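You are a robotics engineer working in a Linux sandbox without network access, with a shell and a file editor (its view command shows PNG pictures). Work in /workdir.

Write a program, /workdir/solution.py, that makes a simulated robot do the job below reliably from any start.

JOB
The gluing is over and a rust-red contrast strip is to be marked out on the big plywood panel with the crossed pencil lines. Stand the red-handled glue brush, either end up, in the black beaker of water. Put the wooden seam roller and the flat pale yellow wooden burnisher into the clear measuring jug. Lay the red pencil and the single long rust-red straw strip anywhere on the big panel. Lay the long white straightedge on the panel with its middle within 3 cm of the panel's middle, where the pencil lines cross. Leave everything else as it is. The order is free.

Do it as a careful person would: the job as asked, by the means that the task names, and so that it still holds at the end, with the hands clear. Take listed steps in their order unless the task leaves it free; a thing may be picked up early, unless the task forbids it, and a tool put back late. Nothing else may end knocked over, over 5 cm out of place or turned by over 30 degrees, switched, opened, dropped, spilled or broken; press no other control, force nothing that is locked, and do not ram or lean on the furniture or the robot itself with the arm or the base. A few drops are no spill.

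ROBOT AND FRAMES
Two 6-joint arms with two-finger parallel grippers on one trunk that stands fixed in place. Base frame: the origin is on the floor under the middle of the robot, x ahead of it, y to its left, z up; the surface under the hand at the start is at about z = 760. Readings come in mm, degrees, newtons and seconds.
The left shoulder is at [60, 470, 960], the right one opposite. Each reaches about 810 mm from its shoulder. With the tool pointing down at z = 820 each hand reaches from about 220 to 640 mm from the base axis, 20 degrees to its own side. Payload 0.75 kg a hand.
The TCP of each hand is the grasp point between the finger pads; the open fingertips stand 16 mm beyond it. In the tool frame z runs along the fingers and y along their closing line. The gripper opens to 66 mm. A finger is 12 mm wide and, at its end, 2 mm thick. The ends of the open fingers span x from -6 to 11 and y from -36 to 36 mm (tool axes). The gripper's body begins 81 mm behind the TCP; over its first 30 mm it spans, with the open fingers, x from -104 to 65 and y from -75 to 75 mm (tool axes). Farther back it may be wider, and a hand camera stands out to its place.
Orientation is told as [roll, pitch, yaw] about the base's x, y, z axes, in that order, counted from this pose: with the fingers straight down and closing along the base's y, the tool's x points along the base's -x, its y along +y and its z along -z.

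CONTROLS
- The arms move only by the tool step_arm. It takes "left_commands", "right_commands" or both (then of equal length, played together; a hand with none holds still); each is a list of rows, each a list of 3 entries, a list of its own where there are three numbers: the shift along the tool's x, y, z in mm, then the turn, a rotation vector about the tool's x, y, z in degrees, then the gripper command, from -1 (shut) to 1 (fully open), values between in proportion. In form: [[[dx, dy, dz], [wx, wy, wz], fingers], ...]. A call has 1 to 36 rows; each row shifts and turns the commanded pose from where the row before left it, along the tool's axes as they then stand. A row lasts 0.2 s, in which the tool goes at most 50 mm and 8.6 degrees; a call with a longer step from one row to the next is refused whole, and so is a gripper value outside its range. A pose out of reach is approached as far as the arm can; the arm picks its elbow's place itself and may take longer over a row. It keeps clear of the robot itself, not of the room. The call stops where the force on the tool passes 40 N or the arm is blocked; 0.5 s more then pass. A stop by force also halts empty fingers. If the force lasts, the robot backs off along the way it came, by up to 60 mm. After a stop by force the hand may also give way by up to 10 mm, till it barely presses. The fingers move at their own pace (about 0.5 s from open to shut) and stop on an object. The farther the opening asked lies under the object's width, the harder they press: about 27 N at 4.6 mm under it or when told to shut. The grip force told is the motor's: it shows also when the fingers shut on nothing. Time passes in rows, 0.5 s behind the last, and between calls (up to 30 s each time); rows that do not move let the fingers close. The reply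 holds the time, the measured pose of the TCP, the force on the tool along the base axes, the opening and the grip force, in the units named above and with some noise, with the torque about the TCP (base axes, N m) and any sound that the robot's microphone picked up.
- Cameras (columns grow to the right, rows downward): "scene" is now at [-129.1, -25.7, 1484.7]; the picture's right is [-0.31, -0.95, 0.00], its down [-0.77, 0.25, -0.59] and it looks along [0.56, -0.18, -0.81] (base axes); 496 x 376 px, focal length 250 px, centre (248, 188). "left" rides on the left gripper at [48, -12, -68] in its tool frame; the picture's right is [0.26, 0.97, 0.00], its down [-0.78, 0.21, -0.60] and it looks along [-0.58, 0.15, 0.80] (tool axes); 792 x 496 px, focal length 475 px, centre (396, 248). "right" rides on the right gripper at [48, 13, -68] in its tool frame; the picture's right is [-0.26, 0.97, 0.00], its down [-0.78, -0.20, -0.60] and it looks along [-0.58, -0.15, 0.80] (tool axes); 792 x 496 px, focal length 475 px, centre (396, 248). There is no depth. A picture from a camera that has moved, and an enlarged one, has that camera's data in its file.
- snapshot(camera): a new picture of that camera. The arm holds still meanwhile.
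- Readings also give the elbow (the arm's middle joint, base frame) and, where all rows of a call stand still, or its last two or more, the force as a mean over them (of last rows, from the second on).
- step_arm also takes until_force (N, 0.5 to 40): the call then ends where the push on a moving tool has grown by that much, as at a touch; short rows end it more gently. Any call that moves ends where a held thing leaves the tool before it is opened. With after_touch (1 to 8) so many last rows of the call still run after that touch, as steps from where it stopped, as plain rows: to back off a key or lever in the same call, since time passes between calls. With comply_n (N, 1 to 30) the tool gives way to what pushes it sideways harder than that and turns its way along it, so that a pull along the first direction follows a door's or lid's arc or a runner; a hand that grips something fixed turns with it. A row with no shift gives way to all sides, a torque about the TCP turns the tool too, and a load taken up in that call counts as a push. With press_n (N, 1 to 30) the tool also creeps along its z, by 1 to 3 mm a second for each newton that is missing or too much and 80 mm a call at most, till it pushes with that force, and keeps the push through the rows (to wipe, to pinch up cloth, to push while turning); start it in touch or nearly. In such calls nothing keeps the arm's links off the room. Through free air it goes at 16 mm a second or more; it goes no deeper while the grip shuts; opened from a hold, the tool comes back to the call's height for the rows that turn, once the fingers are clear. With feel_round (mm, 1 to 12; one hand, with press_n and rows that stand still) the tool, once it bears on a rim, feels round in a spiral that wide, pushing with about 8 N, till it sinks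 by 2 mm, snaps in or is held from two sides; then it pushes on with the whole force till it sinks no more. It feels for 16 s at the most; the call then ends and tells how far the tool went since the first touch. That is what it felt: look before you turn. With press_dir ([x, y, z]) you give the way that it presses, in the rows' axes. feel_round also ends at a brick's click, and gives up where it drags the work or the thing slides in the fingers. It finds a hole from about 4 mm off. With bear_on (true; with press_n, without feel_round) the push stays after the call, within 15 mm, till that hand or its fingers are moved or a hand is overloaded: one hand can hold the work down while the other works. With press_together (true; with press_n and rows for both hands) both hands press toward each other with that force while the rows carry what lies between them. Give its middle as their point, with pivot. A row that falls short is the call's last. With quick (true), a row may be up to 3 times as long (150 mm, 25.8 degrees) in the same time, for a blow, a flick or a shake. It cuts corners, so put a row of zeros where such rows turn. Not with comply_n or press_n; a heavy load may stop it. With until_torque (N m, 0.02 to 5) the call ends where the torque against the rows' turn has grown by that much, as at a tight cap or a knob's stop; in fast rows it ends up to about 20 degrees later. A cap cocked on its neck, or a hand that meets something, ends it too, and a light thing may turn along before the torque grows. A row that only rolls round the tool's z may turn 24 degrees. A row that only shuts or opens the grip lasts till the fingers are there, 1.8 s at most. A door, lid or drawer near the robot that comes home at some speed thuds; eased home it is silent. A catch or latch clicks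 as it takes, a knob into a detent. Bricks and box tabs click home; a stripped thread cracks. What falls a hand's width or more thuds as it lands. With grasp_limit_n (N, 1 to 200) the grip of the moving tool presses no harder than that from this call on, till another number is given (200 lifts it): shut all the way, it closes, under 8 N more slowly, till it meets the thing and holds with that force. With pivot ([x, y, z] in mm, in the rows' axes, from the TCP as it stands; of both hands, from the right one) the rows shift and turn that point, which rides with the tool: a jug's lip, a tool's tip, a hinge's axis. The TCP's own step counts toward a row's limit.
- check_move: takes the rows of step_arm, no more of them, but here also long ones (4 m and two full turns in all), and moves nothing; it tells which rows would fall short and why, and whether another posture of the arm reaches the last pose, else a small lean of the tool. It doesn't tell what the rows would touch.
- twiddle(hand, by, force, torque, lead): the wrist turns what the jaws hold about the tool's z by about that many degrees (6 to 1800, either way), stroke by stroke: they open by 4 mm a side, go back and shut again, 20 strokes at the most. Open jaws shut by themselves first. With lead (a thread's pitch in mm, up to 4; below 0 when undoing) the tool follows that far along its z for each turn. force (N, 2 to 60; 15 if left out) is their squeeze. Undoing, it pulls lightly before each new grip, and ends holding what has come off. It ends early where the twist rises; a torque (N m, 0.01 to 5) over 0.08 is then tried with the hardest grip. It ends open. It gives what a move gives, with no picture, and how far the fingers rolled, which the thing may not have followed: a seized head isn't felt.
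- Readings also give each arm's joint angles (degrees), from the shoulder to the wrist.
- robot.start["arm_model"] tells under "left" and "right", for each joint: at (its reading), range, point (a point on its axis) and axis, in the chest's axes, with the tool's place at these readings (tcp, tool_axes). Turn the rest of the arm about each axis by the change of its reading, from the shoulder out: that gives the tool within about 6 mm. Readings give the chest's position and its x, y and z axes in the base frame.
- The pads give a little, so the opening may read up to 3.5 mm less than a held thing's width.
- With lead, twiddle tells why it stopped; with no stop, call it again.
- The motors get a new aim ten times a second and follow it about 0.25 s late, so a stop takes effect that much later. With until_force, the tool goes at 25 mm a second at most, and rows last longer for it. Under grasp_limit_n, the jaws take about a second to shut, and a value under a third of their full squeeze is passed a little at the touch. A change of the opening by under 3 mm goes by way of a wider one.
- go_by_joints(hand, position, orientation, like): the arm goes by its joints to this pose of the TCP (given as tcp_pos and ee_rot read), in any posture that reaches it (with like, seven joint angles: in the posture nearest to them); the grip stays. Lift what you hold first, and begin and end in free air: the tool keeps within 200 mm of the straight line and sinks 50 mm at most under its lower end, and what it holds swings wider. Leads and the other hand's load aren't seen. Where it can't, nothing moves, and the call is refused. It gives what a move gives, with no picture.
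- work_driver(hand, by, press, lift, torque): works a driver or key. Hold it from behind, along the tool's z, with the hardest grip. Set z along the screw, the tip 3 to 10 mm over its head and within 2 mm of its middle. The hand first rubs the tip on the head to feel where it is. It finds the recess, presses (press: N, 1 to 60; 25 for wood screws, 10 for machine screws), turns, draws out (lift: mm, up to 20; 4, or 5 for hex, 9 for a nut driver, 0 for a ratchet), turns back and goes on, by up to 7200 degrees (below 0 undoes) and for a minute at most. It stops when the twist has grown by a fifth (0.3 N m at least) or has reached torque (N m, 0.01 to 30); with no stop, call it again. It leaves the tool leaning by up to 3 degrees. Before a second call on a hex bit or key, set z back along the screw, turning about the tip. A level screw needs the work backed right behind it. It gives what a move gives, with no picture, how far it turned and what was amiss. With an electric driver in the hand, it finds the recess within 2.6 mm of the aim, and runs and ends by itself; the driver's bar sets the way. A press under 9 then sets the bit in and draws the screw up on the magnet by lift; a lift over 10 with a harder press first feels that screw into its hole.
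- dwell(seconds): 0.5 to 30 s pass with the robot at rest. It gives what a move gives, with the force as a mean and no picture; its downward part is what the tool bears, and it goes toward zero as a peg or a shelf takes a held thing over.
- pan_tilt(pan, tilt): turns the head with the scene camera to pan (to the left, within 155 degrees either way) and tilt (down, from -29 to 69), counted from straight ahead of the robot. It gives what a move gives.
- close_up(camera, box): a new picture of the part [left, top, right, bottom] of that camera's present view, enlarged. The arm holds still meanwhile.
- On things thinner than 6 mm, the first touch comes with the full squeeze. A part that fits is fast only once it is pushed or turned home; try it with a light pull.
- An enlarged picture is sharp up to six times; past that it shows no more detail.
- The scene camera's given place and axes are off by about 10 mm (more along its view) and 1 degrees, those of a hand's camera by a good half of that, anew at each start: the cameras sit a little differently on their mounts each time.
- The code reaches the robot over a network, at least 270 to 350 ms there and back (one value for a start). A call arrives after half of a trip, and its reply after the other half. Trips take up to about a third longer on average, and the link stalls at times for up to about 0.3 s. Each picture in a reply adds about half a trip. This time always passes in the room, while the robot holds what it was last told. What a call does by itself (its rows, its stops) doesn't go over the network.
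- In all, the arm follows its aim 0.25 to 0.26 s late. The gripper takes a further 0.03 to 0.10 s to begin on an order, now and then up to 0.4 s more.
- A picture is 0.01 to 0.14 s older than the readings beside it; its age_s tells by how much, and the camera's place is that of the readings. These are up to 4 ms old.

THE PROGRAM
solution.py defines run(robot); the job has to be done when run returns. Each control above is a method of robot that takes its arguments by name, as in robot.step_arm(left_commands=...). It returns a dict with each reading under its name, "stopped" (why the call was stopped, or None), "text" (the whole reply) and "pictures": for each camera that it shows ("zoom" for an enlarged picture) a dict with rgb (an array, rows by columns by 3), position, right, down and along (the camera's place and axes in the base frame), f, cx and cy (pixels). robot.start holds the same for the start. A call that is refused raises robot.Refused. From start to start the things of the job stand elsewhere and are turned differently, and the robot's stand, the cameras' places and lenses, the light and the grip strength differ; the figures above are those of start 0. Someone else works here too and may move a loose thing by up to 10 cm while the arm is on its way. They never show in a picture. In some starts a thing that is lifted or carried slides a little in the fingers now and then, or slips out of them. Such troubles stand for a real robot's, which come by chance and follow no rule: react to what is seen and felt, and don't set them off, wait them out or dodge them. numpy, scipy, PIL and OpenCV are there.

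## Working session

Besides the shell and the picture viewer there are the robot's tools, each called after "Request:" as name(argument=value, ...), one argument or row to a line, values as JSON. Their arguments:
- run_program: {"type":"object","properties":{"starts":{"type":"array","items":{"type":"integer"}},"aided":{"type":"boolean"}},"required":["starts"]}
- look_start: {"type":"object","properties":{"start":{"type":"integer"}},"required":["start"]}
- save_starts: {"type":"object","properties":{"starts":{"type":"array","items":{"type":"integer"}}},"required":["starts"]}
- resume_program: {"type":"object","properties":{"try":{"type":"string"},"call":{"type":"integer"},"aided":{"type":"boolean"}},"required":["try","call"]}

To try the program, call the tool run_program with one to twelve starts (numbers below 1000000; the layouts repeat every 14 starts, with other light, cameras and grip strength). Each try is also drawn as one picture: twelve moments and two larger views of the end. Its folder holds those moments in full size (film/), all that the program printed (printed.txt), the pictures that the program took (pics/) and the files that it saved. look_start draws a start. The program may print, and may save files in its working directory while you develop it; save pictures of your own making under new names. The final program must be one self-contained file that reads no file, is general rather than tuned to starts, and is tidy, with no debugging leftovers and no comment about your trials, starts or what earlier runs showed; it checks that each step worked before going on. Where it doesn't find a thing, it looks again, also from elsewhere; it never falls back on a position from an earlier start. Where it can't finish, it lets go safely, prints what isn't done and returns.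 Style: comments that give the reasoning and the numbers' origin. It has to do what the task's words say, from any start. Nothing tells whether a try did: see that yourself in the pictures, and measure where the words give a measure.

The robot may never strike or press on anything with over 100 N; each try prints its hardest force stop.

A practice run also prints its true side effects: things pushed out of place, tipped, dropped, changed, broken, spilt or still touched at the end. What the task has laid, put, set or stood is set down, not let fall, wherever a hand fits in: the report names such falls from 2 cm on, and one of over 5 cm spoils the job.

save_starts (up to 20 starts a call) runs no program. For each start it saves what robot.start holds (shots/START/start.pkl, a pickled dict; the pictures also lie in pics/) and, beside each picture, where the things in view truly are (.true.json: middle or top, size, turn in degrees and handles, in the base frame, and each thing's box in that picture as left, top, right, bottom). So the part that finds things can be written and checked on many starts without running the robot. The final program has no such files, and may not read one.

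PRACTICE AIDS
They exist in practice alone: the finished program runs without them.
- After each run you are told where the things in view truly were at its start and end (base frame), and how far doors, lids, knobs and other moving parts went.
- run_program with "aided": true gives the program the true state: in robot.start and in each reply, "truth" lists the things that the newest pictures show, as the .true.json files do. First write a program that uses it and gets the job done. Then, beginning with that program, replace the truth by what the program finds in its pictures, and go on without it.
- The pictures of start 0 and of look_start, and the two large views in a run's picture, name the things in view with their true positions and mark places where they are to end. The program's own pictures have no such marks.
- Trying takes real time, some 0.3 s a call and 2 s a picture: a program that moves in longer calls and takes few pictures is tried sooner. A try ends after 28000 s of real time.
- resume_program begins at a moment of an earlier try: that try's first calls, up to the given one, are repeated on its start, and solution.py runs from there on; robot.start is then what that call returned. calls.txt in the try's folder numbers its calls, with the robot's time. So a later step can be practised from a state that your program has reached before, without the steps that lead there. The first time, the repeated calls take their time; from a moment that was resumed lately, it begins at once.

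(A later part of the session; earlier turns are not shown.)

```bash
cd /workdir; cat src/d_things.py
```

```text
# ---------------------------------------------------------------- finding the things

def tints(rgb):
    """How much each pixel has of each colour. Hue and saturation withstand shade and exposure."""
    r, g, b = blur(rgb, 0.6).transpose(2, 0, 1)
    hue = (g - b) / np.maximum(r - b, 1)       # 0 is red and 1 yellow; the plywood is at 0.37
    saturation = (r - b) / (r + 10)            # the plywood's is 0.2
    lit = ramp(r, 50, 90)
    yellowness = ramp((g - b) / (r + 60), 0.115, 0.155) * lit      # shadows on the plywood stay under this
    return {'red': ramp(hue, 0.21, 0.15) * ramp(saturation, 0.25, 0.45) * lit,
            'rust': ramp(hue, 0.12, 0.19) * ramp(hue, 0.40, 0.33) * ramp(saturation, 0.28, 0.45) * lit,
            'beech': ramp(hue, 0.36, 0.44) * ramp(hue, 0.70, 0.60) * yellowness,
            'yellow': ramp(hue, 0.47, 0.57) * yellowness,
            'white': ramp(saturation, 0.12, 0.06) * ramp(saturation, -0.2, -0.12) * ramp(r, 110, 150)}


class Kind:
    """A long thing. Outlines are pairs of (mm along it from its middle, half width there)."""

    def __init__(self, name, thickness, flank, hold, outline, droop=0.0, **coloured):
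        self.name, self.thickness = name, thickness
        self.hold = hold           # the stretch along it that is good to grip
        self.droop = droop         # how far its ends hang when it is carried
        self.flank = np.array(flank, float).T      # (mm along it, height of its near and of its far contour)
        self.outline = np.array(outline, float).T
        self.half = self.outline[0, -1]
        self.stations = np.linspace(-self.half, self.half, int(self.half / 4) * 2 + 1)
        self.spine = 0 * self.stations     # how far aside its middle line runs at each station
        # For each colour, points that have it (weight 1) and points round it that do not (-1):
        # rows of place along and across, weight, and the outline's normal along and across.
        self.probes = {}
        for tint, edge in coloured.items():
            along, half = np.array(edge, float).T
            s = np.linspace(along[0] + 1, along[-1] - 1, int(np.clip(np.ptp(along) / 5, 3, 30)))
            w = np.interp(s, along, half)
            points = [(s, side * across, weight, 0, side) for side in (-1, 1)
                      for across, weight in ((0.3 * w, 1), (w - 1.2, 1), (w + 2, -1), (w + 5, -1))]
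            points += [(along[end] + way * beyond, np.linspace(-0.6, 0.6, 4) * half[end], weight, way, 0)
                       for end, way in ((0, -1), (-1, 1)) for beyond, weight in ((-2, 1), (2.5, -1))]
            self.probes[tint] = np.concatenate([np.stack(np.broadcast_arrays(*p), 1) for p in points])

    def half_width(self, s):
        return np.interp(s, *self.outline)

    def contour_height(self, s, far):
        """How far above its middle its near or far contour runs in a slanting view."""
        stations, near_side, far_side = self.flank
        return np.where(far, np.interp(s, stations, far_side), np.interp(s, stations, near_side))

    def spine_at(self, s):
        return np.interp(s, self.stations, self.spine) if self.spine.any() else 0.0

    def bend_to(self, spine):
        for probes in self.probes.values():
            probes[:, 1] += np.interp(probes[:, 0], self.stations, spine - self.spine)
        self.spine = spine


# Sizes as measured in the pictures. The brush runs from handle to bristles, the roller from
# handle to wheel (its wire frame included), the burnisher from its blunt to its pointed end.
BRUSH = Kind('glue brush', 8, [(0, -2.5, 2.5)], (-70, 25),
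             [(-91, 3), (-22, 6.2), (30, 4.2), (44, 10), (91, 10.5)],
             red=[(-91, 3), (-22, 6.2), (30, 4.2), (44, 9.3)], yellow=[(67, 10), (91, 10)])
HANDLE = [(-74.5, 3), (-70.5, 10.5), (-27, 12.3), (-10, 11.5), (8, 10), (28.5, 7.5)]
ROLLER = Kind('seam roller', 26, [(44, -3.5, 3.5), (52, -9, 9), (68, -9, 9), (75, -3.5, 3.5)], (-61, 20),
              HANDLE + [(33, 8), (36, 25), (61, 25), (74.5, 19)],
              beech=HANDLE + [(31, 2), (42, 2), (45, 18), (74.5, 18)])
BURNISHER = Kind('burnisher', 9, [(0, -3, 3)], (-62, 50), [(-75, 10.5), (50, 12.7), (68, 8), (75, 2)],
                 yellow=[(-75, 10.5), (50, 12.7), (68, 8), (75, 2)])
PENCIL = Kind('pencil', 7.5, [(0, -1.5, 1.5)], (-45, 45), [(-86, 3.8), (86, 3.8)],
              red=[(-63, 3.8), (73, 3.8)], beech=[(73, 3.5), (85, 1.5)])
STRAW = Kind('rust straw', 0.5, [(0, 0, 0)], (-25, 25), [(-140, 4.5), (140, 4.5)], 35,
             rust=[(-140, 4.5), (140, 4.5)])
STRAIGHTEDGE = Kind('straightedge', 8, [(0, 4, 4)], (-60, 60), [(-209, 20), (209, 20)],
                    white=[(-205, 20), (205, 20)])
KINDS = [ROLLER, BURNISHER, BRUSH, STRAIGHTEDGE, PENCIL, STRAW]
LOOK_ALIKES = [{BRUSH, PENCIL}, {ROLLER, BURNISHER}]
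FOUND = 0.5                    # a thing's own outline scores 0.55 to 0.95, chance likenesses under 0.5


class Thing:
    """A thing's pose: its middle, and axes along it, across it and through its thickness."""

    def __init__(self, kind, middle, axes, score=1.0):
        self.kind, self.middle, self.axes, self.score = kind, middle, axes, score

    @property
    def yaw(self):
        return bearing(self.axes[..., 0])

    def at(self, s, across=0.0, up=0.0):
        return spread_out(self.middle, self.axes, xyz(s, across, up))

    def is_taken_for(self, other):
        """Whether the two look alike and would lie in each other, so that they are one thing."""
        along, across, _ = np.abs((self.middle - other.middle) @ other.axes)
        return ({self.kind, other.kind} in LOOK_ALIKES and abs(wrap(self.yaw - other.yaw, 180)) < 10
                and along < 80 and across < 0.7 * (self.kind.half_width(0) + other.kind.half_width(0)))

    def pieces(self):
        """Its hull in four lengths, each of them about convex."""
        return np.array_split(self.hull().reshape(4, -1, 3), 4, axis=1)

    def hull(self):
        """Points on its four long edges; seen from the side, its ends are rounded."""
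        kind, s = self.kind, self.kind.stations
        half = np.minimum(kind.thickness / 2, kind.thickness / 5 + kind.half - np.abs(s))
        return np.concatenate([self.at(s, kind.spine + a * kind.half_width(s), b * half)
                               for a in (-1, 1) for b in (-1, 1)], -2)


def resting(kind, xy, yaw, panel):
    """The thing as it lies there: on the bench, on the panel, or tipped over the panel's edge."""
    s = kind.stations
    flat = Thing(kind, at_height(xy, 0), rot('z', yaw))
    floor = np.max([panel.floor(flat.at(s, side * 0.5 * kind.half_width(s))) for side in (-1, 1)], 0)
    # It comes to rest on the line that clears the floor everywhere and holds its middle lowest.
    slopes = np.array(sorted(np.linspace(-0.15, 0.15, 61), key=abs))
    heights = (floor - slopes[:, None] * s).max(1)
    i = np.argmin(heights.round(2))
    return Thing(kind, at_height(xy, heights[i] + kind.thickness / 2), flat.axes @ rot('y', -np.degrees(slopes[i])))


def probe_points(probes, poses, heights):
    """Where the probes lie for each of a batch of poses (x, y, yaw)."""
    x = poses[:, None]
    return at_height(x[..., :2] + probes[:, :1] * unit(x[..., 2]) + probes[:, 1:2] * unit(x[..., 2] + 90), heights)


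def refine(thing, views, panel, share=0.4, slide=True):
    """Fits the outline to the views, which have to show that share of it."""
    kind = thing.kind
    start = np.r_[thing.middle[:2], thing.yaw]
    parts = []
    for tint, probes in kind.probes.items():
        points = thing.at(probes[:, 0], probes[:, 1])
        seen = np.array([view.margin(view.pixel(points)) > 4 for view in views])
        probes, points = probes[seen.any(0)], points[seen.any(0)]
        sources = []
        for view in compress(views, seen.any(1)):
            view.tints = view.tints or tints(view.rgb)
            far = (((points - view.place) @ thing.axes)[:, :2] * probes[:, 3:]).sum(1) > 0
            image = blur(view.tints[tint], 0.8 * view.f / length(thing.middle - view.place))
            sources.append((view, points[:, 2] + kind.contour_height(probes[:, 0], far), image))
        parts += [(probes, sources)] if sources else []
    weight = sum((probes[:, 2] > 0).sum() for probes, _ in parts)
    if weight < share * sum((probes[:, 2] > 0).sum() for probes in kind.probes.values()):
        return Thing(kind, thing.middle, thing.axes, 0.0)

    def match(poses):
        total = 0.0
        for probes, sources in parts:
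            # A probe is read in whichever views show it, as it may slide from one close-up into the next.
            tinted, shown = 0.0, 0.0
            for view, heights, image in sources:
                pixels = view.pixel(probe_points(probes, poses, heights))
                shows = (view.margin(pixels) > 2) + 1e-3
                tinted, shown = tinted + shows * sample(image, pixels), shown + shows
            total = total + (tinted / shown) @ probes[:, 2]
        return total / weight

    # What the views leave open stays as it was: a shift of 10 mm costs a little of the score.
    scale = np.array([10, 10, 600 / kind.half])
    best = climb(lambda poses: match(poses) - 0.01 * (((poses - start) / scale) ** 2).sum(1),
                 start, 0.35 * scale, 7, 120)
    # Only the ends tell the place along it, so that is searched by itself.
    slides = np.arange(-kind.half, kind.half, 1.0) if slide else np.zeros(1)
    poses = best + slides[:, None] * np.r_[unit(best[2]), 0]
    scores = match(poses)
    moved = np.abs((poses - start)[:, :2] @ unit(best[2])) / kind.half
    best = poses[np.argmax(ndimage.gaussian_filter1d(scores, 2) - 0.1 * moved)]
    found = resting(kind, best[:2], best[2], panel)
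    found.score = scores.max()
    return found


def trace_straw(viewpoints, panel):
    """The straw, if its whole length shows; `viewpoints` holds a list of views for each.

    Once pinched it is kinked and twisted and fits no outline, but it is still the one long thin
    rust line. It is glossy: the part that glares from one viewpoint has to come from another.
    """
    def direction(points):
        return bearing(np.linalg.svd(points - points.mean(0), full_matrices=False)[2][0])

    grid = Grid((BENCH_EDGE, BENCH_LOW[1]), BENCH_HIGH, 1.5)
    for floor in (TABLE, PANEL):
        maps = [tints(grid.drape(views, floor + 1.5)[0]) for views in viewpoints]
        # Fringes of that colour also run along the pencil, and fainter ones along shadows.
        reds = [ndimage.binary_opening(m['red'] > 0.5, np.ones((3, 3))) for m in maps]
        line = np.any([(m['rust'] > 0.8) & ~grow(red, 2) for m, red in zip(maps, reds)], 0)
        blobs = ndimage.label(grow(line | np.any(reds, 0), 6))[0][line]
        for blob in np.nonzero(np.bincount(blobs) > 200)[0]:
            xy = grid.xy[line][blobs == blob]
            s = xy @ unit(direction(xy))
            off = np.abs(s - (s.min() + s.max()) / 2)
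            middle = np.argsort(off)[:40]
            inset = panel.inset(xy[middle].mean(0))
            whole = 1.8 < np.ptp(s) / STRAW.half < 2.2 and off[middle].max() < 22
            if whole and len(xy) * grid.step ** 2 < 20 * np.ptp(s) and (inset < 0 if floor == TABLE else inset > -15):
                # Its pose is that of the middle piece, where it is gripped; the rest is kept as its shape.
                straw = resting(STRAW, xy[middle].mean(0), direction(xy[off < 30]), panel)
                along, across = ((xy - straw.middle[:2]) @ straw.axes[:2, :2]).T
                STRAW.bend_to(np.array([np.median(across[np.argsort(np.abs(along - s))[:25]]) for s in STRAW.stations]))
                return straw
    return None


def find_things(views, panel, kinds=KINDS):
    """The things that show in views taken from one place, by kind."""
    grid = Grid((BENCH_EDGE, BENCH_LOW[1]), BENCH_HIGH, 1.5)
    maps = tints(grid.drape(views, PANEL + 2)[0])
    matches = []
    for kind in kinds:
        # Any pixel of the main colour may be the middle, with the thing running about as the edges there do.
        image = maps[next(iter(kind.probes))]
        gy, gx = np.gradient(blur(image, 1.5))
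        grain = np.degrees(np.arctan2(blur(2 * gx * gy, 14), blur(gx * gx - gy * gy, 14))) / 2 + 90
        cells = np.argwhere((image > 0.5) & (grid.xy[..., 0] > BENCH_EDGE + 30))
        cells = tuple(cells[::len(cells) // 4000 + 1].T)
        if len(cells[0]) == 0:
            continue
        poses = np.concatenate([np.c_[grid.xy[cells], grain[cells] + flip + skew]
                                for flip in (0, 180) for skew in (-8, 0, 8)])
        scores = sum(sample(maps[tint], grid.cell(probe_points(probes, poses, PANEL))) @ probes[:, 2]
                     for tint, probes in kind.probes.items())
        for _ in range(8):
            x = poses[np.argmax(scores)]
            along, across = (np.abs((poses[:, :2] - x[:2]) @ unit(x[2] + way)) for way in (0, 90))
            scores[(along < kind.half) & (across < 15) & (np.abs(wrap(poses[:, 2] - x[2])) < 25)] = -np.inf
            match = refine(resting(kind, x[:2], x[2], panel), views, panel)
            if match.score > 0.3:       # once more, as its height is known only once its place is
                matches.append(refine(match, views, panel))
    found = {}
    for match in sorted(matches, key=lambda thing: -thing.score):
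        if match.score > FOUND and match.kind not in found and not any(map(match.is_taken_for, found.values())):
            found[match.kind] = match
    return found


class Vessel:
    """A round vessel: inner radius at its floor and rim, and the circles (z, radius) that show."""

    def __init__(self, name, floor, rim, radii, circles, handle=None):
        self.name, self.floor, self.rim, self.radii = name, floor, rim, radii
        self.circles, self.handle = circles, handle
        self.xy, self.spout, self.contents = None, None, {}

    def radius(self, z):
        return np.interp(z, (self.floor, self.rim), self.radii)

    def find(self, viewpoints, low=BENCH_LOW, high=BENCH_HIGH):
        """Its place and how well its circles show; `viewpoints` holds a list of views for each."""
        grid = Grid(np.array(low) - 70, np.array(high) + 70, 1.5)
        total = 0.0
        for views in viewpoints:
            for z, radius in self.circles:
                rgb, seen = grid.drape(views, z)
                # Both vessels are colourless and dim, which the round rolls of tape are not.
                plain = ~grow(~seen | (np.ptp(rgb, axis=2) > 0.2 * rgb.max(2) + 14) | (rgb.mean(2) > 190), 2)
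                gy, gx = np.gradient(blur(np.log(rgb.mean(2) + 10), 0.7))
                edge = (gx + 1j * gy) ** 2
                edge = edge / (np.abs(edge) + 0.025 ** 2) * plain       # strong edges count no more than fair ones
                reach = int(radius / grid.step) + 3
                y, x = np.mgrid[-reach:reach + 1, -reach:reach + 1]
                ring = np.exp(-(np.hypot(x, y) - radius / grid.step) ** 2 / 1.5)
                ring = ring / ring.sum() * np.exp(2j * np.arctan2(y, x))
                for part in (np.real, np.imag):
                    total = total + cv2.filter2D(part(edge).astype(np.float32), -1, part(ring).astype(np.float32),
                                                 borderType=cv2.BORDER_CONSTANT)
        peak = np.array(cv2.minMaxLoc(total)[3])
        near = np.clip(total - 0.8 * total.max(), 0, None) * (length(grid.xy - grid.place(peak)) < 5)
        return np.tensordot(near, grid.xy, 2) / (near.sum() + 1e-9), total.max() / len(self.circles) / len(viewpoints)

    def rim_radius(self, way):
        """The spout is a bulge of 10.5 mm in the jug's rim."""
        return self.circles[0][1] + 10.5 * np.exp(-(wrap(way) / 16) ** 2)

    def find_spout(self, views):
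        """The clear handle hardly shows, but it is opposite the spout, and the rim shows as a light line."""
        ways, aside = np.arange(0, 360, 3), np.arange(-18, 19, 3)
        radii = self.rim_radius(aside) + np.array([-3.5, -0.5, 2.5])[:, None, None]
        line = at_height(self.xy + radii[..., None] * unit(ways[:, None] + aside), self.rim)
        total = 0.0
        for view in views:
            pixels = view.pixel(line)
            level = sample(np.log(blur(view.rgb.mean(2), 0.6) + 10), pixels)
            total = total + ((level[1] - level[::2].max(0)).clip(0, 0.05) * (view.margin(pixels[1]) > 6)).sum(1)
        return ways[np.argmax(total)]

    def points(self):
        """Points on its wall and, if it has them, on spout and handle."""
        heights = np.r_[self.rim - np.array([0, 10, 25, 45, 65]), np.arange(TABLE + 3, self.rim - 75, 20)]
        points = [at_height(self.xy + (self.radius(z) + 1.5) * unit(np.arange(0, 360, 8)), z) for z in heights]
        if self.handle:
            aside = np.arange(-18, 19, 6)
            points.append(at_height(self.xy + self.rim_radius(aside)[:, None] * unit(self.spout + aside), self.rim))
            z, r = np.array(self.handle, float).T
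            points += [at_height(self.xy - r[:, None] * unit(self.spout) + across * unit(self.spout + 90), z)
                       for across in (-13, 0, 13)]
        return np.concatenate(points)

    def content_points(self):
        return np.concatenate([np.zeros((0, 3))] + [thin_out(thing.hull(), 5) for thing in self.contents.values()])


# Sizes as measured in the pictures; the handle's outside as (z, distance from the jug's axis).
JUG = Vessel('jug', TABLE + 4, TABLE + 145, (45, 56.5), [(905, 59.5), (760, 50), (760, 39.5)],
             handle=[(896, 66), (897, 77), (894, 87), (885, 95), (870, 99), (850, 99), (830, 99), (810, 97)])
BEAKER = Vessel('beaker', TABLE + 4, TABLE + 85, (26, 33), [(844, 35), (809, 31), (762, 29)])


class Likeness:
    """Rates batches of poses of a thing off the bench, held or standing, against some views.

    A thing in plain view scores nearly 1, and one that is not there below 0.
    """

    def __init__(self, kind, views, place):
        self.kind, self.parts = kind, []
        for view in views:
            # Under the hand and in a vessel it is dark, so these tests go by the colour's ratios alone.
            r, g, b = blur(view.rgb, 0.8).transpose(2, 0, 1)
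            hue = (g - b) / np.maximum(r - b, 1)
            red = ramp((r - g) / (r + 12), 0.2, 0.3) * ramp(hue, 0.26, 0.18)
            wood = ramp((g - b) / (r + 25), 0.14, 0.22) * ramp(hue, 0.33, 0.43)
            pixels_per_mm = view.f / length(place - view.place)
            self.parts += [(view, probes, blur(red if tint == 'red' else wood, 0.8 * pixels_per_mm))
                           for tint, probes in kind.probes.items()]
        self.most = 0.65 * sum((probes[:, 2] > 0).sum() for _, probes, _ in self.parts)

    def __call__(self, things):
        total = 0.0
        for view, probes, image in self.parts:
            s, across, weight = probes[:, :3].T
            spine = things.at(s)
            normal = np.cross(things.axes[..., 0], things.middle - view.place)
            side = normal / length(normal)[..., None]
            # The probes are turned to face the camera and drawn in to the width that it sees.
            w, facing = self.kind.half_width(s), (side * things.axes[..., 1]).sum(-1, keepdims=True) ** 2
            seen = np.sqrt(w ** 2 * facing + np.minimum(w, self.kind.thickness / 2) ** 2 * (1 - facing))
            pixels = view.pixel(spine + side[:, None] * (across + across.clip(-w, w) * (seen / w - 1))[..., None])
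            tinted = sample(image, pixels)
            # A part seen end-on covers few pixels, and counts the less for it.
            share = length(normal)[:, None] / length(spine - view.place) * (view.margin(pixels) > 2)
            total = total + (np.where(weight > 0, tinted - 0.35, -0.5 * tinted) * share).sum(1)
        return total / self.most


def standing(kind, vessel, down, tilt, toward, spin, foot, aside, gap):
    """A thing with its `down` end (1 or -1) `gap` above the vessel's floor and its top tilted `toward`."""
    # Without spin, the face that lay upward, and the hand with it, looks away from the tilt.
    axes = rot('z', toward) @ rot('y', tilt) @ rot('z', spin + 90 * (down + 1)) @ rot('y', 90 * down)
    lowest = Thing(kind, np.zeros(3), axes).hull()[..., 2].min(-1)
    middle = turned(rot('z', toward), xyz(foot, aside, 0)) - (kind.half * down)[..., None] * axes[..., 0]
    return Thing(kind, at_height(vessel.xy + middle[..., :2], vessel.floor + gap - lowest), axes)


def find_standing(kind, vessel, views):
    """The pose, leaning on the vessel's wall, in which the thing fits the views best."""
    for view in views:
        for piece in (piece for other in vessel.contents.values() for piece in other.pieces()):
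            view.hide(piece)
    likeness = Likeness(kind, views, at_height(vessel.xy, vessel.rim))
    low, high = vessel.radii

    def build(x):
        down, foot_way, foot_out, top_way, top_out, spin, gap = x.T
        foot = np.sqrt(foot_out)[..., None] * (low - 3) * unit(foot_way)
        run = top_out[..., None] * unit(top_way) - foot
        toward, tilt = bearing(run), np.degrees(np.arctan2(length(run), vessel.rim - vessel.floor))
        return standing(kind, vessel, np.where(down > 0, 1, -1), tilt, toward, spin,
                        (foot * unit(toward)).sum(-1), (foot * unit(toward + 90)).sum(-1), gap)

    x = search(lambda x: likeness(build(x)), [-1, -200, 0, -200, 0.5 * high, -100, 0],
               [1, 200, 1, 200, high + 10, 100, 12], count=10000, restarts=6)
    thing = build(x)
    thing.score = likeness(build(x[None]))[0] * len(views)      # the views' evidence adds up
    return thing
```

```bash
cd /workdir; ls runs/030_start128 runs/030_start128/pics | head -150; tail -30 runs/030_start128/calls.txt | cut -c1-200; cat dev/frompics.py | head -60; cat dev/rec.py
```

```text
runs/030_start128:
calls.txt
film
film.png
pics
printed.txt
solution.py

runs/030_start128/pics:
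000_left.json
000_left.png
000_right.json
000_right.png
000_scene.json
000_scene.png
005_scene.json
005_scene.png
006_zoom.json
006_zoom.png
007_zoom.json
007_zoom.png
008_zoom.json
008_zoom.png
009_zoom.json
009_zoom.png
010_zoom.json
010_zoom.png
011_zoom.json
011_zoom.png
012_zoom.json
012_zoom.png
013_zoom.json
013_zoom.png
014_zoom.json
014_zoom.png
016_zoom.json
016_zoom.png
017_zoom.json
017_zoom.png
018_zoom.json
018_zoom.png
020_right.json
020_right.png
023_right.json
023_right.png
025_right.json
025_right.png
028_right.json
028_right.png
030_right.json
030_right.png
033_right.json
033_right.png
035_right.json
035_right.png
038_right.json
038_right.png
040_right.json
040_right.png
043_right.json
043_right.png
045_right.json
045_right.png
048_zoom.json
048_zoom.png
049_zoom.json
049_zoom.png
050_zoom.json
050_zoom.png
051_zoom.json
051_zoom.png
052_zoom.json
052_zoom.png
053_zoom.json
053_zoom.png
059_right.json
059_right.png
066_right.json
066_right.png
067_zoom.json
067_zoom.png
071_right.json
071_right.png
072_zoom.json
072_zoom.png
081_zoom.json
081_zoom.png
082_zoom.json
082_zoom.png
083_zoom.json
083_zoom.png
084_zoom.json
084_zoom.png
085_zoom.json
085_zoom.png
086_zoom.json
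086_zoom.png
091_right.json
091_right.png
098_right.json
098_right.png
099_zoom.json
099_zoom.png
103_right.json
103_right.png
104_zoom.json
104_zoom.png
112_zoom.json
112_zoom.png
113_zoom.json
113_zoom.png
114_zoom.json
114_zoom.png
115_zoom.json
115_zoom.png
116_zoom.json
116_zoom.png
117_zoom.json
117_zoom.png
122_right.json
122_right.png
129_right.json
129_right.png
130_zoom.json
130_zoom.png
133_zoom.json
133_zoom.png
134_right.json
134_right.png
136_zoom.json
136_zoom.png
148_right.json
148_right.png
151_zoom.json
151_zoom.png
152_zoom.json
152_zoom.png
153_zoom.json
153_zoom.png
154_zoom.json
154_zoom.png
155_zoom.json
155_zoom.png
156_zoom.json
156_zoom.png
157_zoom.json
157_zoom.png
162_right.json
162_right.png
168_right.json
341 870.1 s step_arm
342 873.5 s step_arm
343 875.0 s step_arm
344 875.3 s snapshot
345 877.2 s step_arm
346 878.7 s step_arm
347 880.2 s step_arm
348 881.6 s step_arm
349 883.1 s step_arm
350 884.5 s step_arm
351 886.0 s step_arm
352 892.1 s step_arm
353 893.5 s step_arm
354 894.8 s step_arm
355 897.5 s step_arm
356 901.7 s step_arm
357 903.2 s step_arm
358 905.5 s step_arm
359 907.1 s step_arm
360 908.6 s step_arm
361 910.5 s step_arm
362 913.1 s step_arm
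363 917.5 s step_arm
364 917.8 s close_up
365 918.3 s close_up
366 918.8 s close_up
367 919.3 s close_up
368 919.9 s close_up
369 920.4 s close_up
370 936.7 s step_arm
"""calibration and views of a run that kept no record"""
from rp import *
import json,glob
class C: pass
def pic(f):
    p=json.load(open(f[:-4]+'.json')); p['rgb']=cv2.imread(f)[...,::-1].copy(); return p
def get(d):
    n=int(d.split('start')[-1]); c=C(); r=C(); r.start=pickle.load(open(f'/workdir/shots/{n}/start.pkl','rb')); c.arm=arm=S.Arm(r)
    F=sorted(glob.glob(d+'/pics/*.png')); F=[f for f in F if not os.path.basename(f).startswith('000')]
    c.F={int(os.path.basename(f)[:3]):f for f in F}
    c.scene=sc=S.Scene.__new__(S.Scene); sc.rise,sc.tilt=0.,np.eye(3); sc.whole=pic(F[0])
    def shot(f,op=66.):
        p=pic(f); told=S.View(p); R=told.axes@arm.mount[1].T; return p,S.inverse(told.place-R@arm.mount[0],R),op
    views=[sc.view(pic(f)) for f in F[1:7]]; c.panel=sc.find_panel(views,True); f=d+'/err.npy'
    if os.path.exists(f): arm.errors=np.load(f)
    else:
        cal=S.Calibration(arm,[sc.view(v.picture) for v in views]); cal.shots=[shot(f) for f in F[7:18]]; print(cal.solve()); np.save(f,arm.errors)
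    c.view=lambda i,op=66.: sc.view(pic(c.F[i])) if 'zoom' in c.F[i] else arm.view(shot(c.F[i],op))
    return c
import pickle,cv2,numpy as np,glob,os
def pack(r):
    r=dict(r)
    if r.get('pictures'): r['pictures']={k:dict(p,rgb=cv2.imencode('.png',p['rgb'])[1]) for k,p in r['pictures'].items()}
    return r
def unpack(r):
    r=dict(r)
    if r.get('pictures'): r['pictures']={k:dict(p,rgb=cv2.imdecode(p['rgb'],1)) for k,p in r['pictures'].items()}
    return r
class Rec:
    def __init__(s,robot):
        s.r=robot; s.start=robot.start; s.Refused=robot.Refused; s.f=open('rec.pkl','wb'); s.n=0; pickle.dump(('start',{},pack(robot.start)),s.f)
    def __getattr__(s,name):
        def call(**k):
            r=getattr(s.r,name)(**k); s.n+=1; s.last=r; pickle.dump((name,k,pack(r)),s.f); s.f.flush(); return r
        return call
def load(d):
    out=[]; f=open(d+'/rec.pkl','rb')
    while True:
        try: out.append(pickle.load(f))
        except EOFError: return out
class End(BaseException): pass
class Replay:
    class Refused(Exception): pass
    def __init__(s,d): s.log=load(d); s.start=unpack(s.log[0][2]); s.n=0
    def __getattr__(s,name):
        def call(**k):
            s.n+=1
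            if s.n>=len(s.log): raise End('end of record')
            if s.log[s.n][0]!=name: raise End(f'diverged at {s.n}: {name} vs {s.log[s.n][0]}')
            s.last=unpack(s.log[s.n][2]); return s.last
        return call
def source(): return ''.join(open(f).read() for f in sorted(glob.glob('/workdir/src/*.py')))
def lib():
    import types,sys; m=sys.modules['sol']=types.ModuleType('sol'); open('/tmp/sol_%d.py'%os.getpid(),'w').write(source()); exec(compile(source(),'/tmp/sol_%d.py'%os.getpid(),'exec'),m.__dict__); return m
def fmt(a):
    if hasattr(a,'name'): return a.name.split()[-1][:8]
    if isinstance(a,(np.ndarray,list,tuple)): return '['+' '.join(fmt(v) for v in a)+']'
    if isinstance(a,(float,np.floating)): return ('%.2f' if abs(a)<1 else '%.1f' if abs(a)<20 else '%.0f')%a
    return str(a)
def devrun(robot):
    S=lib(); r=Rec(robot); f=open('notes.txt','w')
    def note(*a): f.write('%d '%r.n+' '.join(fmt(v) for v in a)+'\n'); f.flush()
    S.note=note; S.run(r)
class Hybrid:
    """replays the first n calls of a record, then goes live (and records the whole)"""
    def __init__(s,robot,d,n):
        s.old=Replay(d); s.live=robot; s.upto=n; s.start=s.old.start; s.Refused=robot.Refused
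    def __getattr__(s,name):
        return getattr(s.old if s.old.n<s.upto else s.live,name)
def snap(S,job):
    arm={k:v for k,v in job.arm.__dict__.items() if k!='robot'}
    rest={k:v for k,v in job.__dict__.items() if k not in('arm','scene','hand_views')}
    return dict(arm=arm,job=rest,scene=(job.scene.rise,job.scene.tilt),vessels=[(V.xy,V.spout,V.contents) for V in (S.JUG,S.BEAKER)])
def pickler(S,f):
    class P(pickle.Pickler):
        def persistent_id(s,o): return ('k',o.name) if isinstance(o,S.Kind) else ('v',o.name) if isinstance(o,S.Vessel) else None
    return P(f)
def unpickler(S,f):
    class U(pickle.Unpickler):
        def persistent_load(s,i): return next(o for o in S.KINDS+[S.JUG,S.BEAKER] if o.name==i[1])
    return U(f)
def hook(S,r,where='.'):
    f=open(where+'/notes.txt','w'); g=open(where+'/state.pkl','wb'); box={}
    def note(*a):
        f.write('%d '%r.n+' '.join(fmt(v) for v in a)+'\n'); f.flush()
        fr=sys._getframe(1)
        while fr and not isinstance(fr.f_locals.get('self',fr.f_locals.get('job')),S.Job): fr=fr.f_back
        if fr and a[0] in('things','plan','replan','held','standing','SETBACK','seen','grip'):
            job=fr.f_locals.get('self',fr.f_locals.get('job'))
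            if hasattr(job,'things'): pickler(S,g).dump((r.n,a[0],snap(S,job))); g.flush()
    S.note=note
import sys
def devrun(robot):
    S=lib(); r=Rec(robot); open('src.py','w').write(source()); hook(S,r); S.run(r)
def states(S,d):
    f=open(d+'/state.pkl','rb'); out=[]
    while True:
        try: out.append(unpickler(S,f).load())
        except EOFError: return out
def restore(S,d,n,robot=None,tag=None,log=None,wb=True):
    """the job as it was at the last note with call number <= n"""
    log=log or load(d); st=[s for s in states(S,d) if s[0]<=n and (tag is None or s[1]==tag)][-1][2]
    job=S.Job.__new__(S.Job); job.__dict__.update(st['job']); job.arm=S.Arm.__new__(S.Arm); job.arm.__dict__.update(st['arm'],robot=robot)
    job.scene=S.Scene.__new__(S.Scene); job.scene.robot=robot; job.scene.rise,job.scene.tilt=st['scene']
    job.scene.whole=next(unpack(r)['pictures']['scene'] for nm,k,r in log if nm=='snapshot' and k['camera']=='scene')
    job.scene.gains=1.0; job.arm.gains=1.0
    if wb: job.scene.gains=S.white_balance([job.scene.view(unpack(r)['pictures']['zoom']) for nm,k,r in [e for e in log if e[0]=='close_up'][:6]])
    for V,s in zip((S.JUG,S.BEAKER),st['vessels']): V.xy,V.spout,V.contents=s
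    shots=[]; arm=job.arm; job.tries=getattr(job,'tries',None) or job.picks
    for nm,k,r in log[:50]:
        if nm=='snapshot' and k['camera']=='right' and len(shots)<11:
            pic=unpack(r)['pictures']['right']; told=S.View(pic); R=told.axes@arm.mount[1].T
            shots.append((pic,S.inverse(told.place-R@arm.mount[0],R),66.))
    if wb: arm.gains=S.white_balance([arm.view(s) for s in shots])
    job.hand_views=[arm.view(s) for s in shots]
    return job
```

```bash
cd /workdir; cat src/a_base.py src/c_map.py
```

```text
"""Clears the gluing tools away and sets the panel up for marking out.

The right arm does all the work. The scene camera gives a top-down map of the bench, scaled
and levelled on the panel. The hand camera, matched against that map, gives the arm's joint
errors, so that the fingers can be put where the map says. Each thing is then looked for
afresh, picked, carried, set down and checked, until a last look finds nothing left to do.

Units are mm and degrees. Places are in the map's frame, which is the base frame to within
the scene camera's error.
"""
from contextlib import suppress
from itertools import chain, compress

import cv2
import numpy as np
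from scipy import ndimage
from scipy.optimize import least_squares
from scipy.spatial.transform import Rotation

TABLE = 760.0                  # bench top, as given
PANEL = TABLE + 9.0            # top of the 9 mm plywood
PANEL_HALF = (200.0, 125.0)    # the panel measures 400 x 250
UP = np.array([0.0, 0.0, 1.0])


class Setback(Exception):
    """A step did not work out; the thing is looked for and tried again."""


class Stop(Setback):
    """The robot ended a move by itself."""


# ---------------------------------------------------------------- geometry

# Most of these take one value or a whole batch, so that plans can be tried by the hundred.

def rot(axis, deg):
    i = 'xyz'.index(axis)
    j, k = (i + 1) % 3, (i + 2) % 3
    R = np.zeros(np.shape(deg) + (3, 3))
    R[..., i, i] = 1
    R[..., j, j] = R[..., k, k] = np.cos(np.radians(deg))
    R[..., k, j] = np.sin(np.radians(deg))
    R[..., j, k] = -R[..., k, j]
    return R


def back(R):
    return np.swapaxes(R, -1, -2)


def turned(R, v):
    return (R @ np.asarray(v)[..., None])[..., 0]


def spread_out(p, R, points):
    """Points given in the frame (p, R), in the outer frame."""
    return p[..., None, :] + points @ back(R)


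def xyz(x, y, z):
    return np.stack(np.broadcast_arrays(x, y, z), -1).astype(float)


def turn(vector):
    """Rotation matrix of a rotation vector in degrees."""
    return cv2.Rodrigues(np.radians(np.asarray(vector, float)))[0]


def turn_of(R):
    return np.degrees(Rotation.from_matrix(R).as_rotvec())


def unit(deg):
    return np.stack([np.cos(np.radians(deg)), np.sin(np.radians(deg))], -1)


def bearing(v):
    return np.degrees(np.arctan2(v[..., 1], v[..., 0]))


def wrap(deg, period=360):
    return (deg + period / 2) % period - period / 2


def length(v):
    return np.linalg.norm(v, axis=-1)


def at_height(xy, z):
    xy = np.asarray(xy, float)
    return np.concatenate([xy, np.broadcast_to(z, xy.shape[:-1])[..., None]], -1)


TOOL_DOWN = np.diag([-1.0, 1.0, -1.0])     # tool axes at orientation [0, 0, 0]


def pointing(heading, lean=0.0, toward=0.0):
    """Fingers down, hand camera looking to `heading`, then the tips swung by `lean` to `toward`."""
    return rot('z', toward) @ rot('y', -lean) @ rot('z', heading - toward) @ TOOL_DOWN


# ---------------------------------------------------------------- cameras and maps

class View:
    """One picture with its pinhole camera."""

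    def __init__(self, picture, place=None, axes=None, gains=1.0):
        self.picture = picture
        self.rgb = np.rint(picture['rgb'] * np.float32(gains)).clip(0, 255).astype(np.uint8)
        self.f = picture['f']
        self.centre = np.array([picture['cx'], picture['cy']]) - 0.5
        self.place = np.array(picture['position'], float) if place is None else place
        if axes is None:
            told = np.array([picture['right'], picture['down'], picture['along']]).T
            axes = Rotation.from_matrix(told).as_matrix()
        self.axes = axes
        self.clear = np.ones(self.rgb.shape[:2], np.uint8)
        self.tints = None

    def pixel(self, points):
        d = (np.asarray(points, float) - self.place) @ self.axes
        return self.centre + self.f * d[..., :2] / np.maximum(d[..., 2:], 1e-3)

    def ray(self, pixels):
        u = (np.asarray(pixels, float) - self.centre) / self.f
        return np.concatenate([u, np.ones_like(u[..., :1])], -1) @ self.axes.T

    def margin(self, pixels):
        """How many pixels inside the picture; not above 0 where outside or hidden."""
        h, w = self.rgb.shape[:2]
        u, v = pixels[..., 0], pixels[..., 1]
        inside = np.minimum(np.minimum(u, w - 1 - u), np.minimum(v, h - 1 - v))
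        return inside * self.clear[v.clip(0, h - 1).astype(int), u.clip(0, w - 1).astype(int)]

    def outline(self, points):
        return cv2.convexHull(np.rint(self.pixel(points.reshape(-1, 3)).clip(-9999, 9999)).astype(np.int32))

    def hide(self, points):
        """Leaves out the part of the picture that a convex body with these corners covers."""
        cv2.fillConvexPoly(self.clear, self.outline(points), 0)


def along_ray(origin, direction, z):
    return origin + direction * ((z - origin[2]) / direction[..., 2])[..., None]


def sample(image, pixels):
    """Bilinear values at an array of pixels with at least two leading axes."""
    flat = np.clip(pixels, -9, 9999).astype(np.float32).reshape(len(pixels), -1, 2)
    values = cv2.remap(image, flat, None, cv2.INTER_LINEAR, borderMode=cv2.BORDER_REPLICATE)
    return values.reshape(pixels.shape[:-1] + image.shape[2:])


def blur(image, sigma):
    return cv2.GaussianBlur(image.astype(np.float32), (0, 0), sigma)


def grow(mask, radius):
    size = 2 * int(round(radius)) + 1
    return cv2.dilate(mask.astype(np.uint8), cv2.getStructuringElement(cv2.MORPH_ELLIPSE, (size, size))) > 0


class Grid:
    """A top-down raster: columns run along x, rows along y."""

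    def __init__(self, low, high, step):
        self.low, self.step = np.array(low, float), step
        nx, ny = np.ceil((np.array(high) - self.low) / step).astype(int)
        self.shape = (ny, nx)
        self.xy = np.stack(np.meshgrid(np.arange(nx), np.arange(ny)), -1) * step + self.low

    def cell(self, points):
        return (np.asarray(points)[..., :2] - self.low) / self.step

    def place(self, cells):
        return np.asarray(cells) * self.step + self.low

    def read(self, raster, points):
        c = np.rint(self.cell(points)).astype(int)
        return raster[c[..., 1].clip(0, self.shape[0] - 1), c[..., 0].clip(0, self.shape[1] - 1)]

    def drape(self, views, z, images=None):
        """The views (or images made of them) projected on the plane z and blended; and where seen."""
        total, weight = 0.0, np.zeros(self.shape, np.float32)
        points = at_height(self.xy, z)
        for view, image in zip(views, images or [v.rgb for v in views]):
            pixels = view.pixel(points)
            w = np.clip(view.margin(pixels) - 1, 0, None).astype(np.float32) ** 2
            total = total + sample(image, pixels).reshape(self.shape + (-1,)) * w[..., None]
            weight += w
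        return total / np.maximum(weight, 1e-6)[..., None], weight > 0


# What the right arm can work on, with room around it.
BENCH_LOW, BENCH_HIGH = (200, -780), (900, 280)
BENCH_EDGE = 265               # nearer than this the cameras see past the bench's front
PLYWOOD = (240, 204, 185)      # the panel's colour in a neutral picture; all colour limits go with this


def white_balance(views):
    """Gains that undo a camera's colour cast and exposure, judged on the largest bright patch: the panel."""
    grid = Grid(BENCH_LOW, BENCH_HIGH, 4)
    rgb = grid.drape(views, PANEL)[0]
    level = blur(rgb.mean(2), 80 / grid.step)
    near = length(grid.xy - grid.place(cv2.minMaxLoc(level)[3])) < 150
    colour = np.median(rgb[near & (rgb.mean(2) >= 0.8 * level.max())], 0)
    gains = PLYWOOD / np.maximum(colour, 1)
    # Where red is cut off it may be any brighter, so it is left as it is, and green is not lowered.
    return np.r_[1, gains[1:] / gains[:2].min()] if colour[0] > 252 else gains


def thin_out(points, spacing):
    return points[np.unique(np.floor(points / spacing), axis=0, return_index=True)[1]]


def ramp(value, zero, one):
    return np.clip((value - zero) / (one - zero), 0, 1)


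def climb(score, start, spread, rounds=10, count=200):
    """Cross-entropy search for the best parameters; `score` rates a whole batch of them at once."""
    random = np.random.default_rng(0)
    mean, root = np.array(start, float), np.diag(np.array(spread, float))
    for _ in range(rounds):
        tries = mean + random.standard_normal((count, len(root))) @ root
        best = tries[np.argsort(-score(tries))[:count // 8]]
        mean, root = best.mean(0), (best - mean) / np.sqrt(len(best))
    return mean


def search(score, low, high, count=3000, restarts=4):
    """The best parameters within bounds: a scatter of tries, then a climb from the best few."""
    low, high = np.array(low, float), np.array(high, float)
    tries = np.random.default_rng(1).uniform(low, high, (count, len(low)))
    scores = np.concatenate([score(batch) for batch in np.array_split(tries, count // 250)])

    def bounded(x):
        inside = x.clip(low, high)
        return score(inside) - (np.abs(x - inside) / (high - low + 1e-9)).sum(1)

    tops = np.array([climb(bounded, x, 0.07 * (high - low), 12, 100).clip(low, high)
                     for x in tries[np.argsort(-scores)[:restarts]]])
    return tops[np.argmax(score(tops))]

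# ---------------------------------------------------------------- the map and the arm's errors

class Scene:
    """The head camera, with its pose corrected on the panel."""

    def __init__(self, robot, pan, tilt):
        self.robot = robot
        self.rise, self.tilt, self.gains = 0.0, np.eye(3), 1.0
        # The head stays like this throughout, so that one correction holds for all pictures.
        robot.pan_tilt(pan=pan, tilt=tilt)
        self.whole = robot.snapshot(camera='scene')['pictures']['scene']
        self.gains = white_balance(self.survey())

    def view(self, picture):
        told = View(picture)
        return View(picture, told.place + self.rise * UP, self.tilt @ told.axes, self.gains)

    def look(self, point, half_width=200):
        whole = self.view(self.whole)
        h, w = whole.rgb.shape[:2]
        half = whole.f * half_width / ((point - whole.place) @ whole.axes[:, 2]) * np.array([1, h / w])
        middle = np.clip(whole.pixel(point), half, np.array([w, h]) - half - 1)
        box = [int(round(v)) for v in np.r_[middle - half, middle + half]]
        return self.view(self.robot.close_up(camera='scene', box=box)['pictures']['zoom'])

    def survey(self):
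        """Six overlapping close-ups of the bench, about 1 mm to the pixel."""
        return [self.look(np.array([x, y, TABLE]))
                for x, ys in ((400, (-550, -240, 70)), (690, (-590, -270, 50))) for y in ys]

    def find_panel(self, views, levelling=False):
        """The panel, or None. When `levelling`, its size and right angles tell this camera's height and tilt."""
        grid = Grid(BENCH_LOW, BENCH_HIGH, 4)
        rgb, seen = grid.drape(views, PANEL)
        r, g, b = rgb.transpose(2, 0, 1)
        vote = -1.0 * (seen & (rgb.mean(2) < 110))
        vote[(r > 150) & (b > 0.62 * r) & (b < 0.93 * r) & (g - b < 0.62 * (r - b))] = 1
        best = (-np.inf,)
        for angle in range(0, 180, 2):
            shape = np.zeros((131, 131), np.float32)
            for rim, value in ((12, -0.7), (0, 1)):
                size = tuple((np.array(PANEL_HALF) + rim) * 2 / grid.step)
                corners = np.rint(16 * cv2.boxPoints(((65, 65), size, angle))).astype(np.int32)
                cv2.fillConvexPoly(shape, corners, value, shift=4)
            score = cv2.filter2D(vote.astype(np.float32), -1, shape, borderType=cv2.BORDER_CONSTANT)
            best = max(best, (score.max(), cv2.minMaxLoc(score)[3], angle))
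        x = np.r_[grid.place(best[1]), best[2], 0, 0, 0]       # middle, angle, rise, two tilts
        for reach in (30, 18, 10, 8):
            rays, sides = panel_edges([self.view(v.picture) for v in views], x[:2], x[2], reach)
            if np.bincount(sides, minlength=4).min() < (3 if reach < 15 else 0) or len(sides) < 40:
                return None
            if levelling:
                origin, rays = View(self.whole).place, rays @ self.tilt
                spread = [20, 2, 2] if reach < 15 else [3, 0.2, 0.2]       # held back while the edges are rough
            else:
                origin, spread = views[0].place, 0.001

            def misfit(x):
                edge = along_ray(origin + x[3] * UP, rays @ turn([x[4], x[5], 0]).T, PANEL)[:, :2]
                out = ((edge - x[:2]) * unit(x[2] + 90 * sides)).sum(1) - np.take(PANEL_HALF, sides % 2)
                return np.r_[out, x[3:] / spread]

            x = least_squares(misfit, x, loss='soft_l1', f_scale=0.5).x
            if levelling:
                self.rise, self.tilt = x[3], turn([x[4], x[5], 0])
        return Panel(x[:2], x[2])


class Panel:
    def __init__(self, middle, angle):
        self.middle, self.angle = middle, angle

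    def inset(self, points):
        """How far points lie inside the panel's edge; below 0 outside."""
        own = (np.asarray(points)[..., :2] - self.middle) @ np.array([unit(self.angle), unit(self.angle + 90)]).T
        return (np.array(PANEL_HALF) - np.abs(own)).min(-1)

    def floor(self, points):
        return np.where(self.inset(points) > 0, PANEL, TABLE)


def panel_edges(views, middle, angle, reach):
    """Rays through the panel's top edge, where bare wood gives way to the dark bench, and their sides."""
    rays, sides = [], []
    across = np.arange(-reach, reach, 0.25)
    for side in range(4):
        out, along = unit(angle + 90 * side), unit(angle + 90 * side + 90)
        stations = np.arange(12 - PANEL_HALF[1 - side % 2], PANEL_HALF[1 - side % 2] - 11, 6)
        points = at_height(middle + out * (PANEL_HALF[side % 2] + across[:, None])
                           + along * stations[:, None, None], PANEL)
        for view in views:
            pixels = view.pixel(points)
            colours = sample(view.rgb.astype(np.float32), pixels)
            for i in np.nonzero((view.margin(pixels) > 2).all(1))[0]:
                level = colours[i].mean(1)
                wood = np.median(level[:12])
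                r, _, b = colours[i, :12].mean(0)
                if wood < 120 or level[:12].std() > 6 or level[-8:].mean() > 0.45 * wood or not 0.6 < b / r < 0.93:
                    continue
                # The first fall in brightness is the top edge; the plywood's side may follow it.
                near = np.abs(np.arange(len(level)) - np.argmax(level < 0.86 * wood)) <= 6
                weight = np.clip(-np.gradient(level), 0, None) ** 2 * near
                rays.append(weight @ points[i] / weight.sum() - view.place)
                sides.append(side)
    return np.array(rays), np.array(sides, int)


def bench_grain(grid, views):
    """The dark bench top's mottling at unit contrast, and where it is to be seen."""
    rgb, seen = grid.drape(views, TABLE, [blur(v.rgb, 1.1) for v in views])
    bare = seen & ~grow((np.ptp(rgb, axis=2) > 22) | (rgb.mean(2) > 115), 5 / grid.step)
    # Seen at less than 30 degrees the mottling is too smeared to match.
    bare &= length(grid.xy - views[0].place[:2]) < 1.8 * (views[0].place[2] - TABLE)

    def mean(image, mm):
        return blur(image * bare, mm / grid.step) / (blur(bare, mm / grid.step) + 1e-4)

    level = np.log(rgb.mean(2) + 4)
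    detail = mean(level, 1.5) - mean(level, 12)
    return (detail / np.sqrt(mean(detail ** 2, 18) + 1e-5) * bare).astype(np.float32), bare


class Calibration:
    """Fits the arm's error model so that the hand camera sees the bench as the map has it."""

    # TCP, then the arguments of pointing(). These poses bend every joint both ways and show
    # the bench from all sides; the fingertips stay over 220 mm above it.
    POSES = [((330, -520, 1050), 0, 0, 0), ((520, -350, 1010), -80, 25, 60), ((470, -200, 1020), -25, 25, -10),
             ((410, -130, 1030), 25, 0, 0), ((340, -30, 1040), 55, 10, 100), ((450, -40, 1010), 140, 25, 60),
             ((300, -230, 1060), 95, 0, 0), ((520, -430, 1010), 150, 10, 0), ((400, -580, 1010), 75, 20, -60),
             ((300, -330, 1010), -15, 20, 130), ((330, -420, 1000), -60, 0, 0)]

    def __init__(self, arm, views):
        self.arm = arm
        self.grid = Grid(np.array(BENCH_LOW) - 100, np.array(BENCH_HIGH) + 100, 2)
        self.grain, self.bare = bench_grain(self.grid, views)
        self.shots, self.pairs = [], []

    def match(self, shot, half, reach):
        """Pixels of a shot, and the places on the map where their patches of bench lie."""
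        view = self.arm.view(shot)
        grain, bare = bench_grain(self.grid, [view])
        seen, found = [], []
        edge = half + reach
        for y in range(edge, self.grid.shape[0] - edge, 12):
            for x in range(edge, self.grid.shape[1] - edge, 12):
                patch = np.s_[y - half:y + half + 1, x - half:x + half + 1]
                if not bare[y, x] or bare[patch].mean() < 0.6 or self.bare[patch].mean() < 0.4:
                    continue
                score = cv2.matchTemplate(self.grain[y - edge:y + edge + 1, x - edge:x + edge + 1],
                                          grain[patch], cv2.TM_CCORR_NORMED)
                _, peak, _, (i, j) = cv2.minMaxLoc(score)
                if peak < 0.35 or not (0 < i < 2 * reach and 0 < j < 2 * reach):
                    continue
                fine = [(a - c) / (2 * (a - 2 * b + c) - 1e-9)        # the peak of a parabola through three cells
                        for a, b, c in (score[j, i - 1:i + 2], score[j - 1:j + 2, i])]
                middle = np.argwhere(bare[patch]).mean(0)[::-1] + [x - half, y - half]
                seen.append(middle)
                found.append(middle + [i - reach, j - reach] + fine)
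        if len(seen) < 10:
            return None
        seen, found = self.grid.place(seen), self.grid.place(found)
        # True matches all agree on one mapping of the plane.
        agree = cv2.findHomography(seen, found, cv2.RANSAC, 3.0 if reach > 10 else 1.5)[1]
        if agree is None or agree.sum() < 10:
            return None
        agree = agree[:, 0] > 0
        return shot[1], view.ray(view.pixel(at_height(seen[agree], TABLE))) @ view.axes, found[agree]

    def misses(self, errors, pair):
        q, rays, found = pair
        place, axes = self.arm.camera_pose(q, errors)
        return along_ray(place, rays @ axes.T, TABLE)[:, :2] - found

    def fit(self, scale):
        """Returns how many shots the model explains to 1.5 mm."""
        def misfit(errors):
            # The patches of one shot overlap and share its errors, so a shot counts as about 20 of them.
            each = [self.misses(errors, pair).ravel() * min(1, np.sqrt(20 / len(pair[2]))) for pair in self.pairs]
            return np.concatenate(each + [0.5 * errors / Arm.SPREAD])

        self.arm.errors = least_squares(misfit, self.arm.errors, loss='cauchy', f_scale=scale).x
        return sum(np.median(length(self.misses(self.arm.errors, pair))) < 1.5 for pair in self.pairs)

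    def solve(self):
        # The first search covers the 6 degrees that the hand may be off; later ones only refine.
        for half, reach, scale in ((22, 26, 5.0), (20, 12, 2.0), (16, 4, 0.7)):
            self.pairs = [pair for pair in (self.match(shot, half, reach) for shot in self.shots) if pair]
            good = self.fit(scale) if self.pairs else 0
        return good

    def run(self):
        for shift in ((0, 0, 0), (-30, 25, 30)):       # a second round, from elsewhere, if need be
            for p, *orientation in self.POSES:
                self.arm.swing(self.arm.joints(np.add(p, shift), pointing(*orientation)))
                self.shots.append(self.arm.shoot())
            self.arm.gains = self.arm.gains * white_balance([self.arm.view(shot) for shot in self.shots])
            if self.solve() >= 6:
                return
        raise Setback('the hand camera could not be matched to the bench')
```

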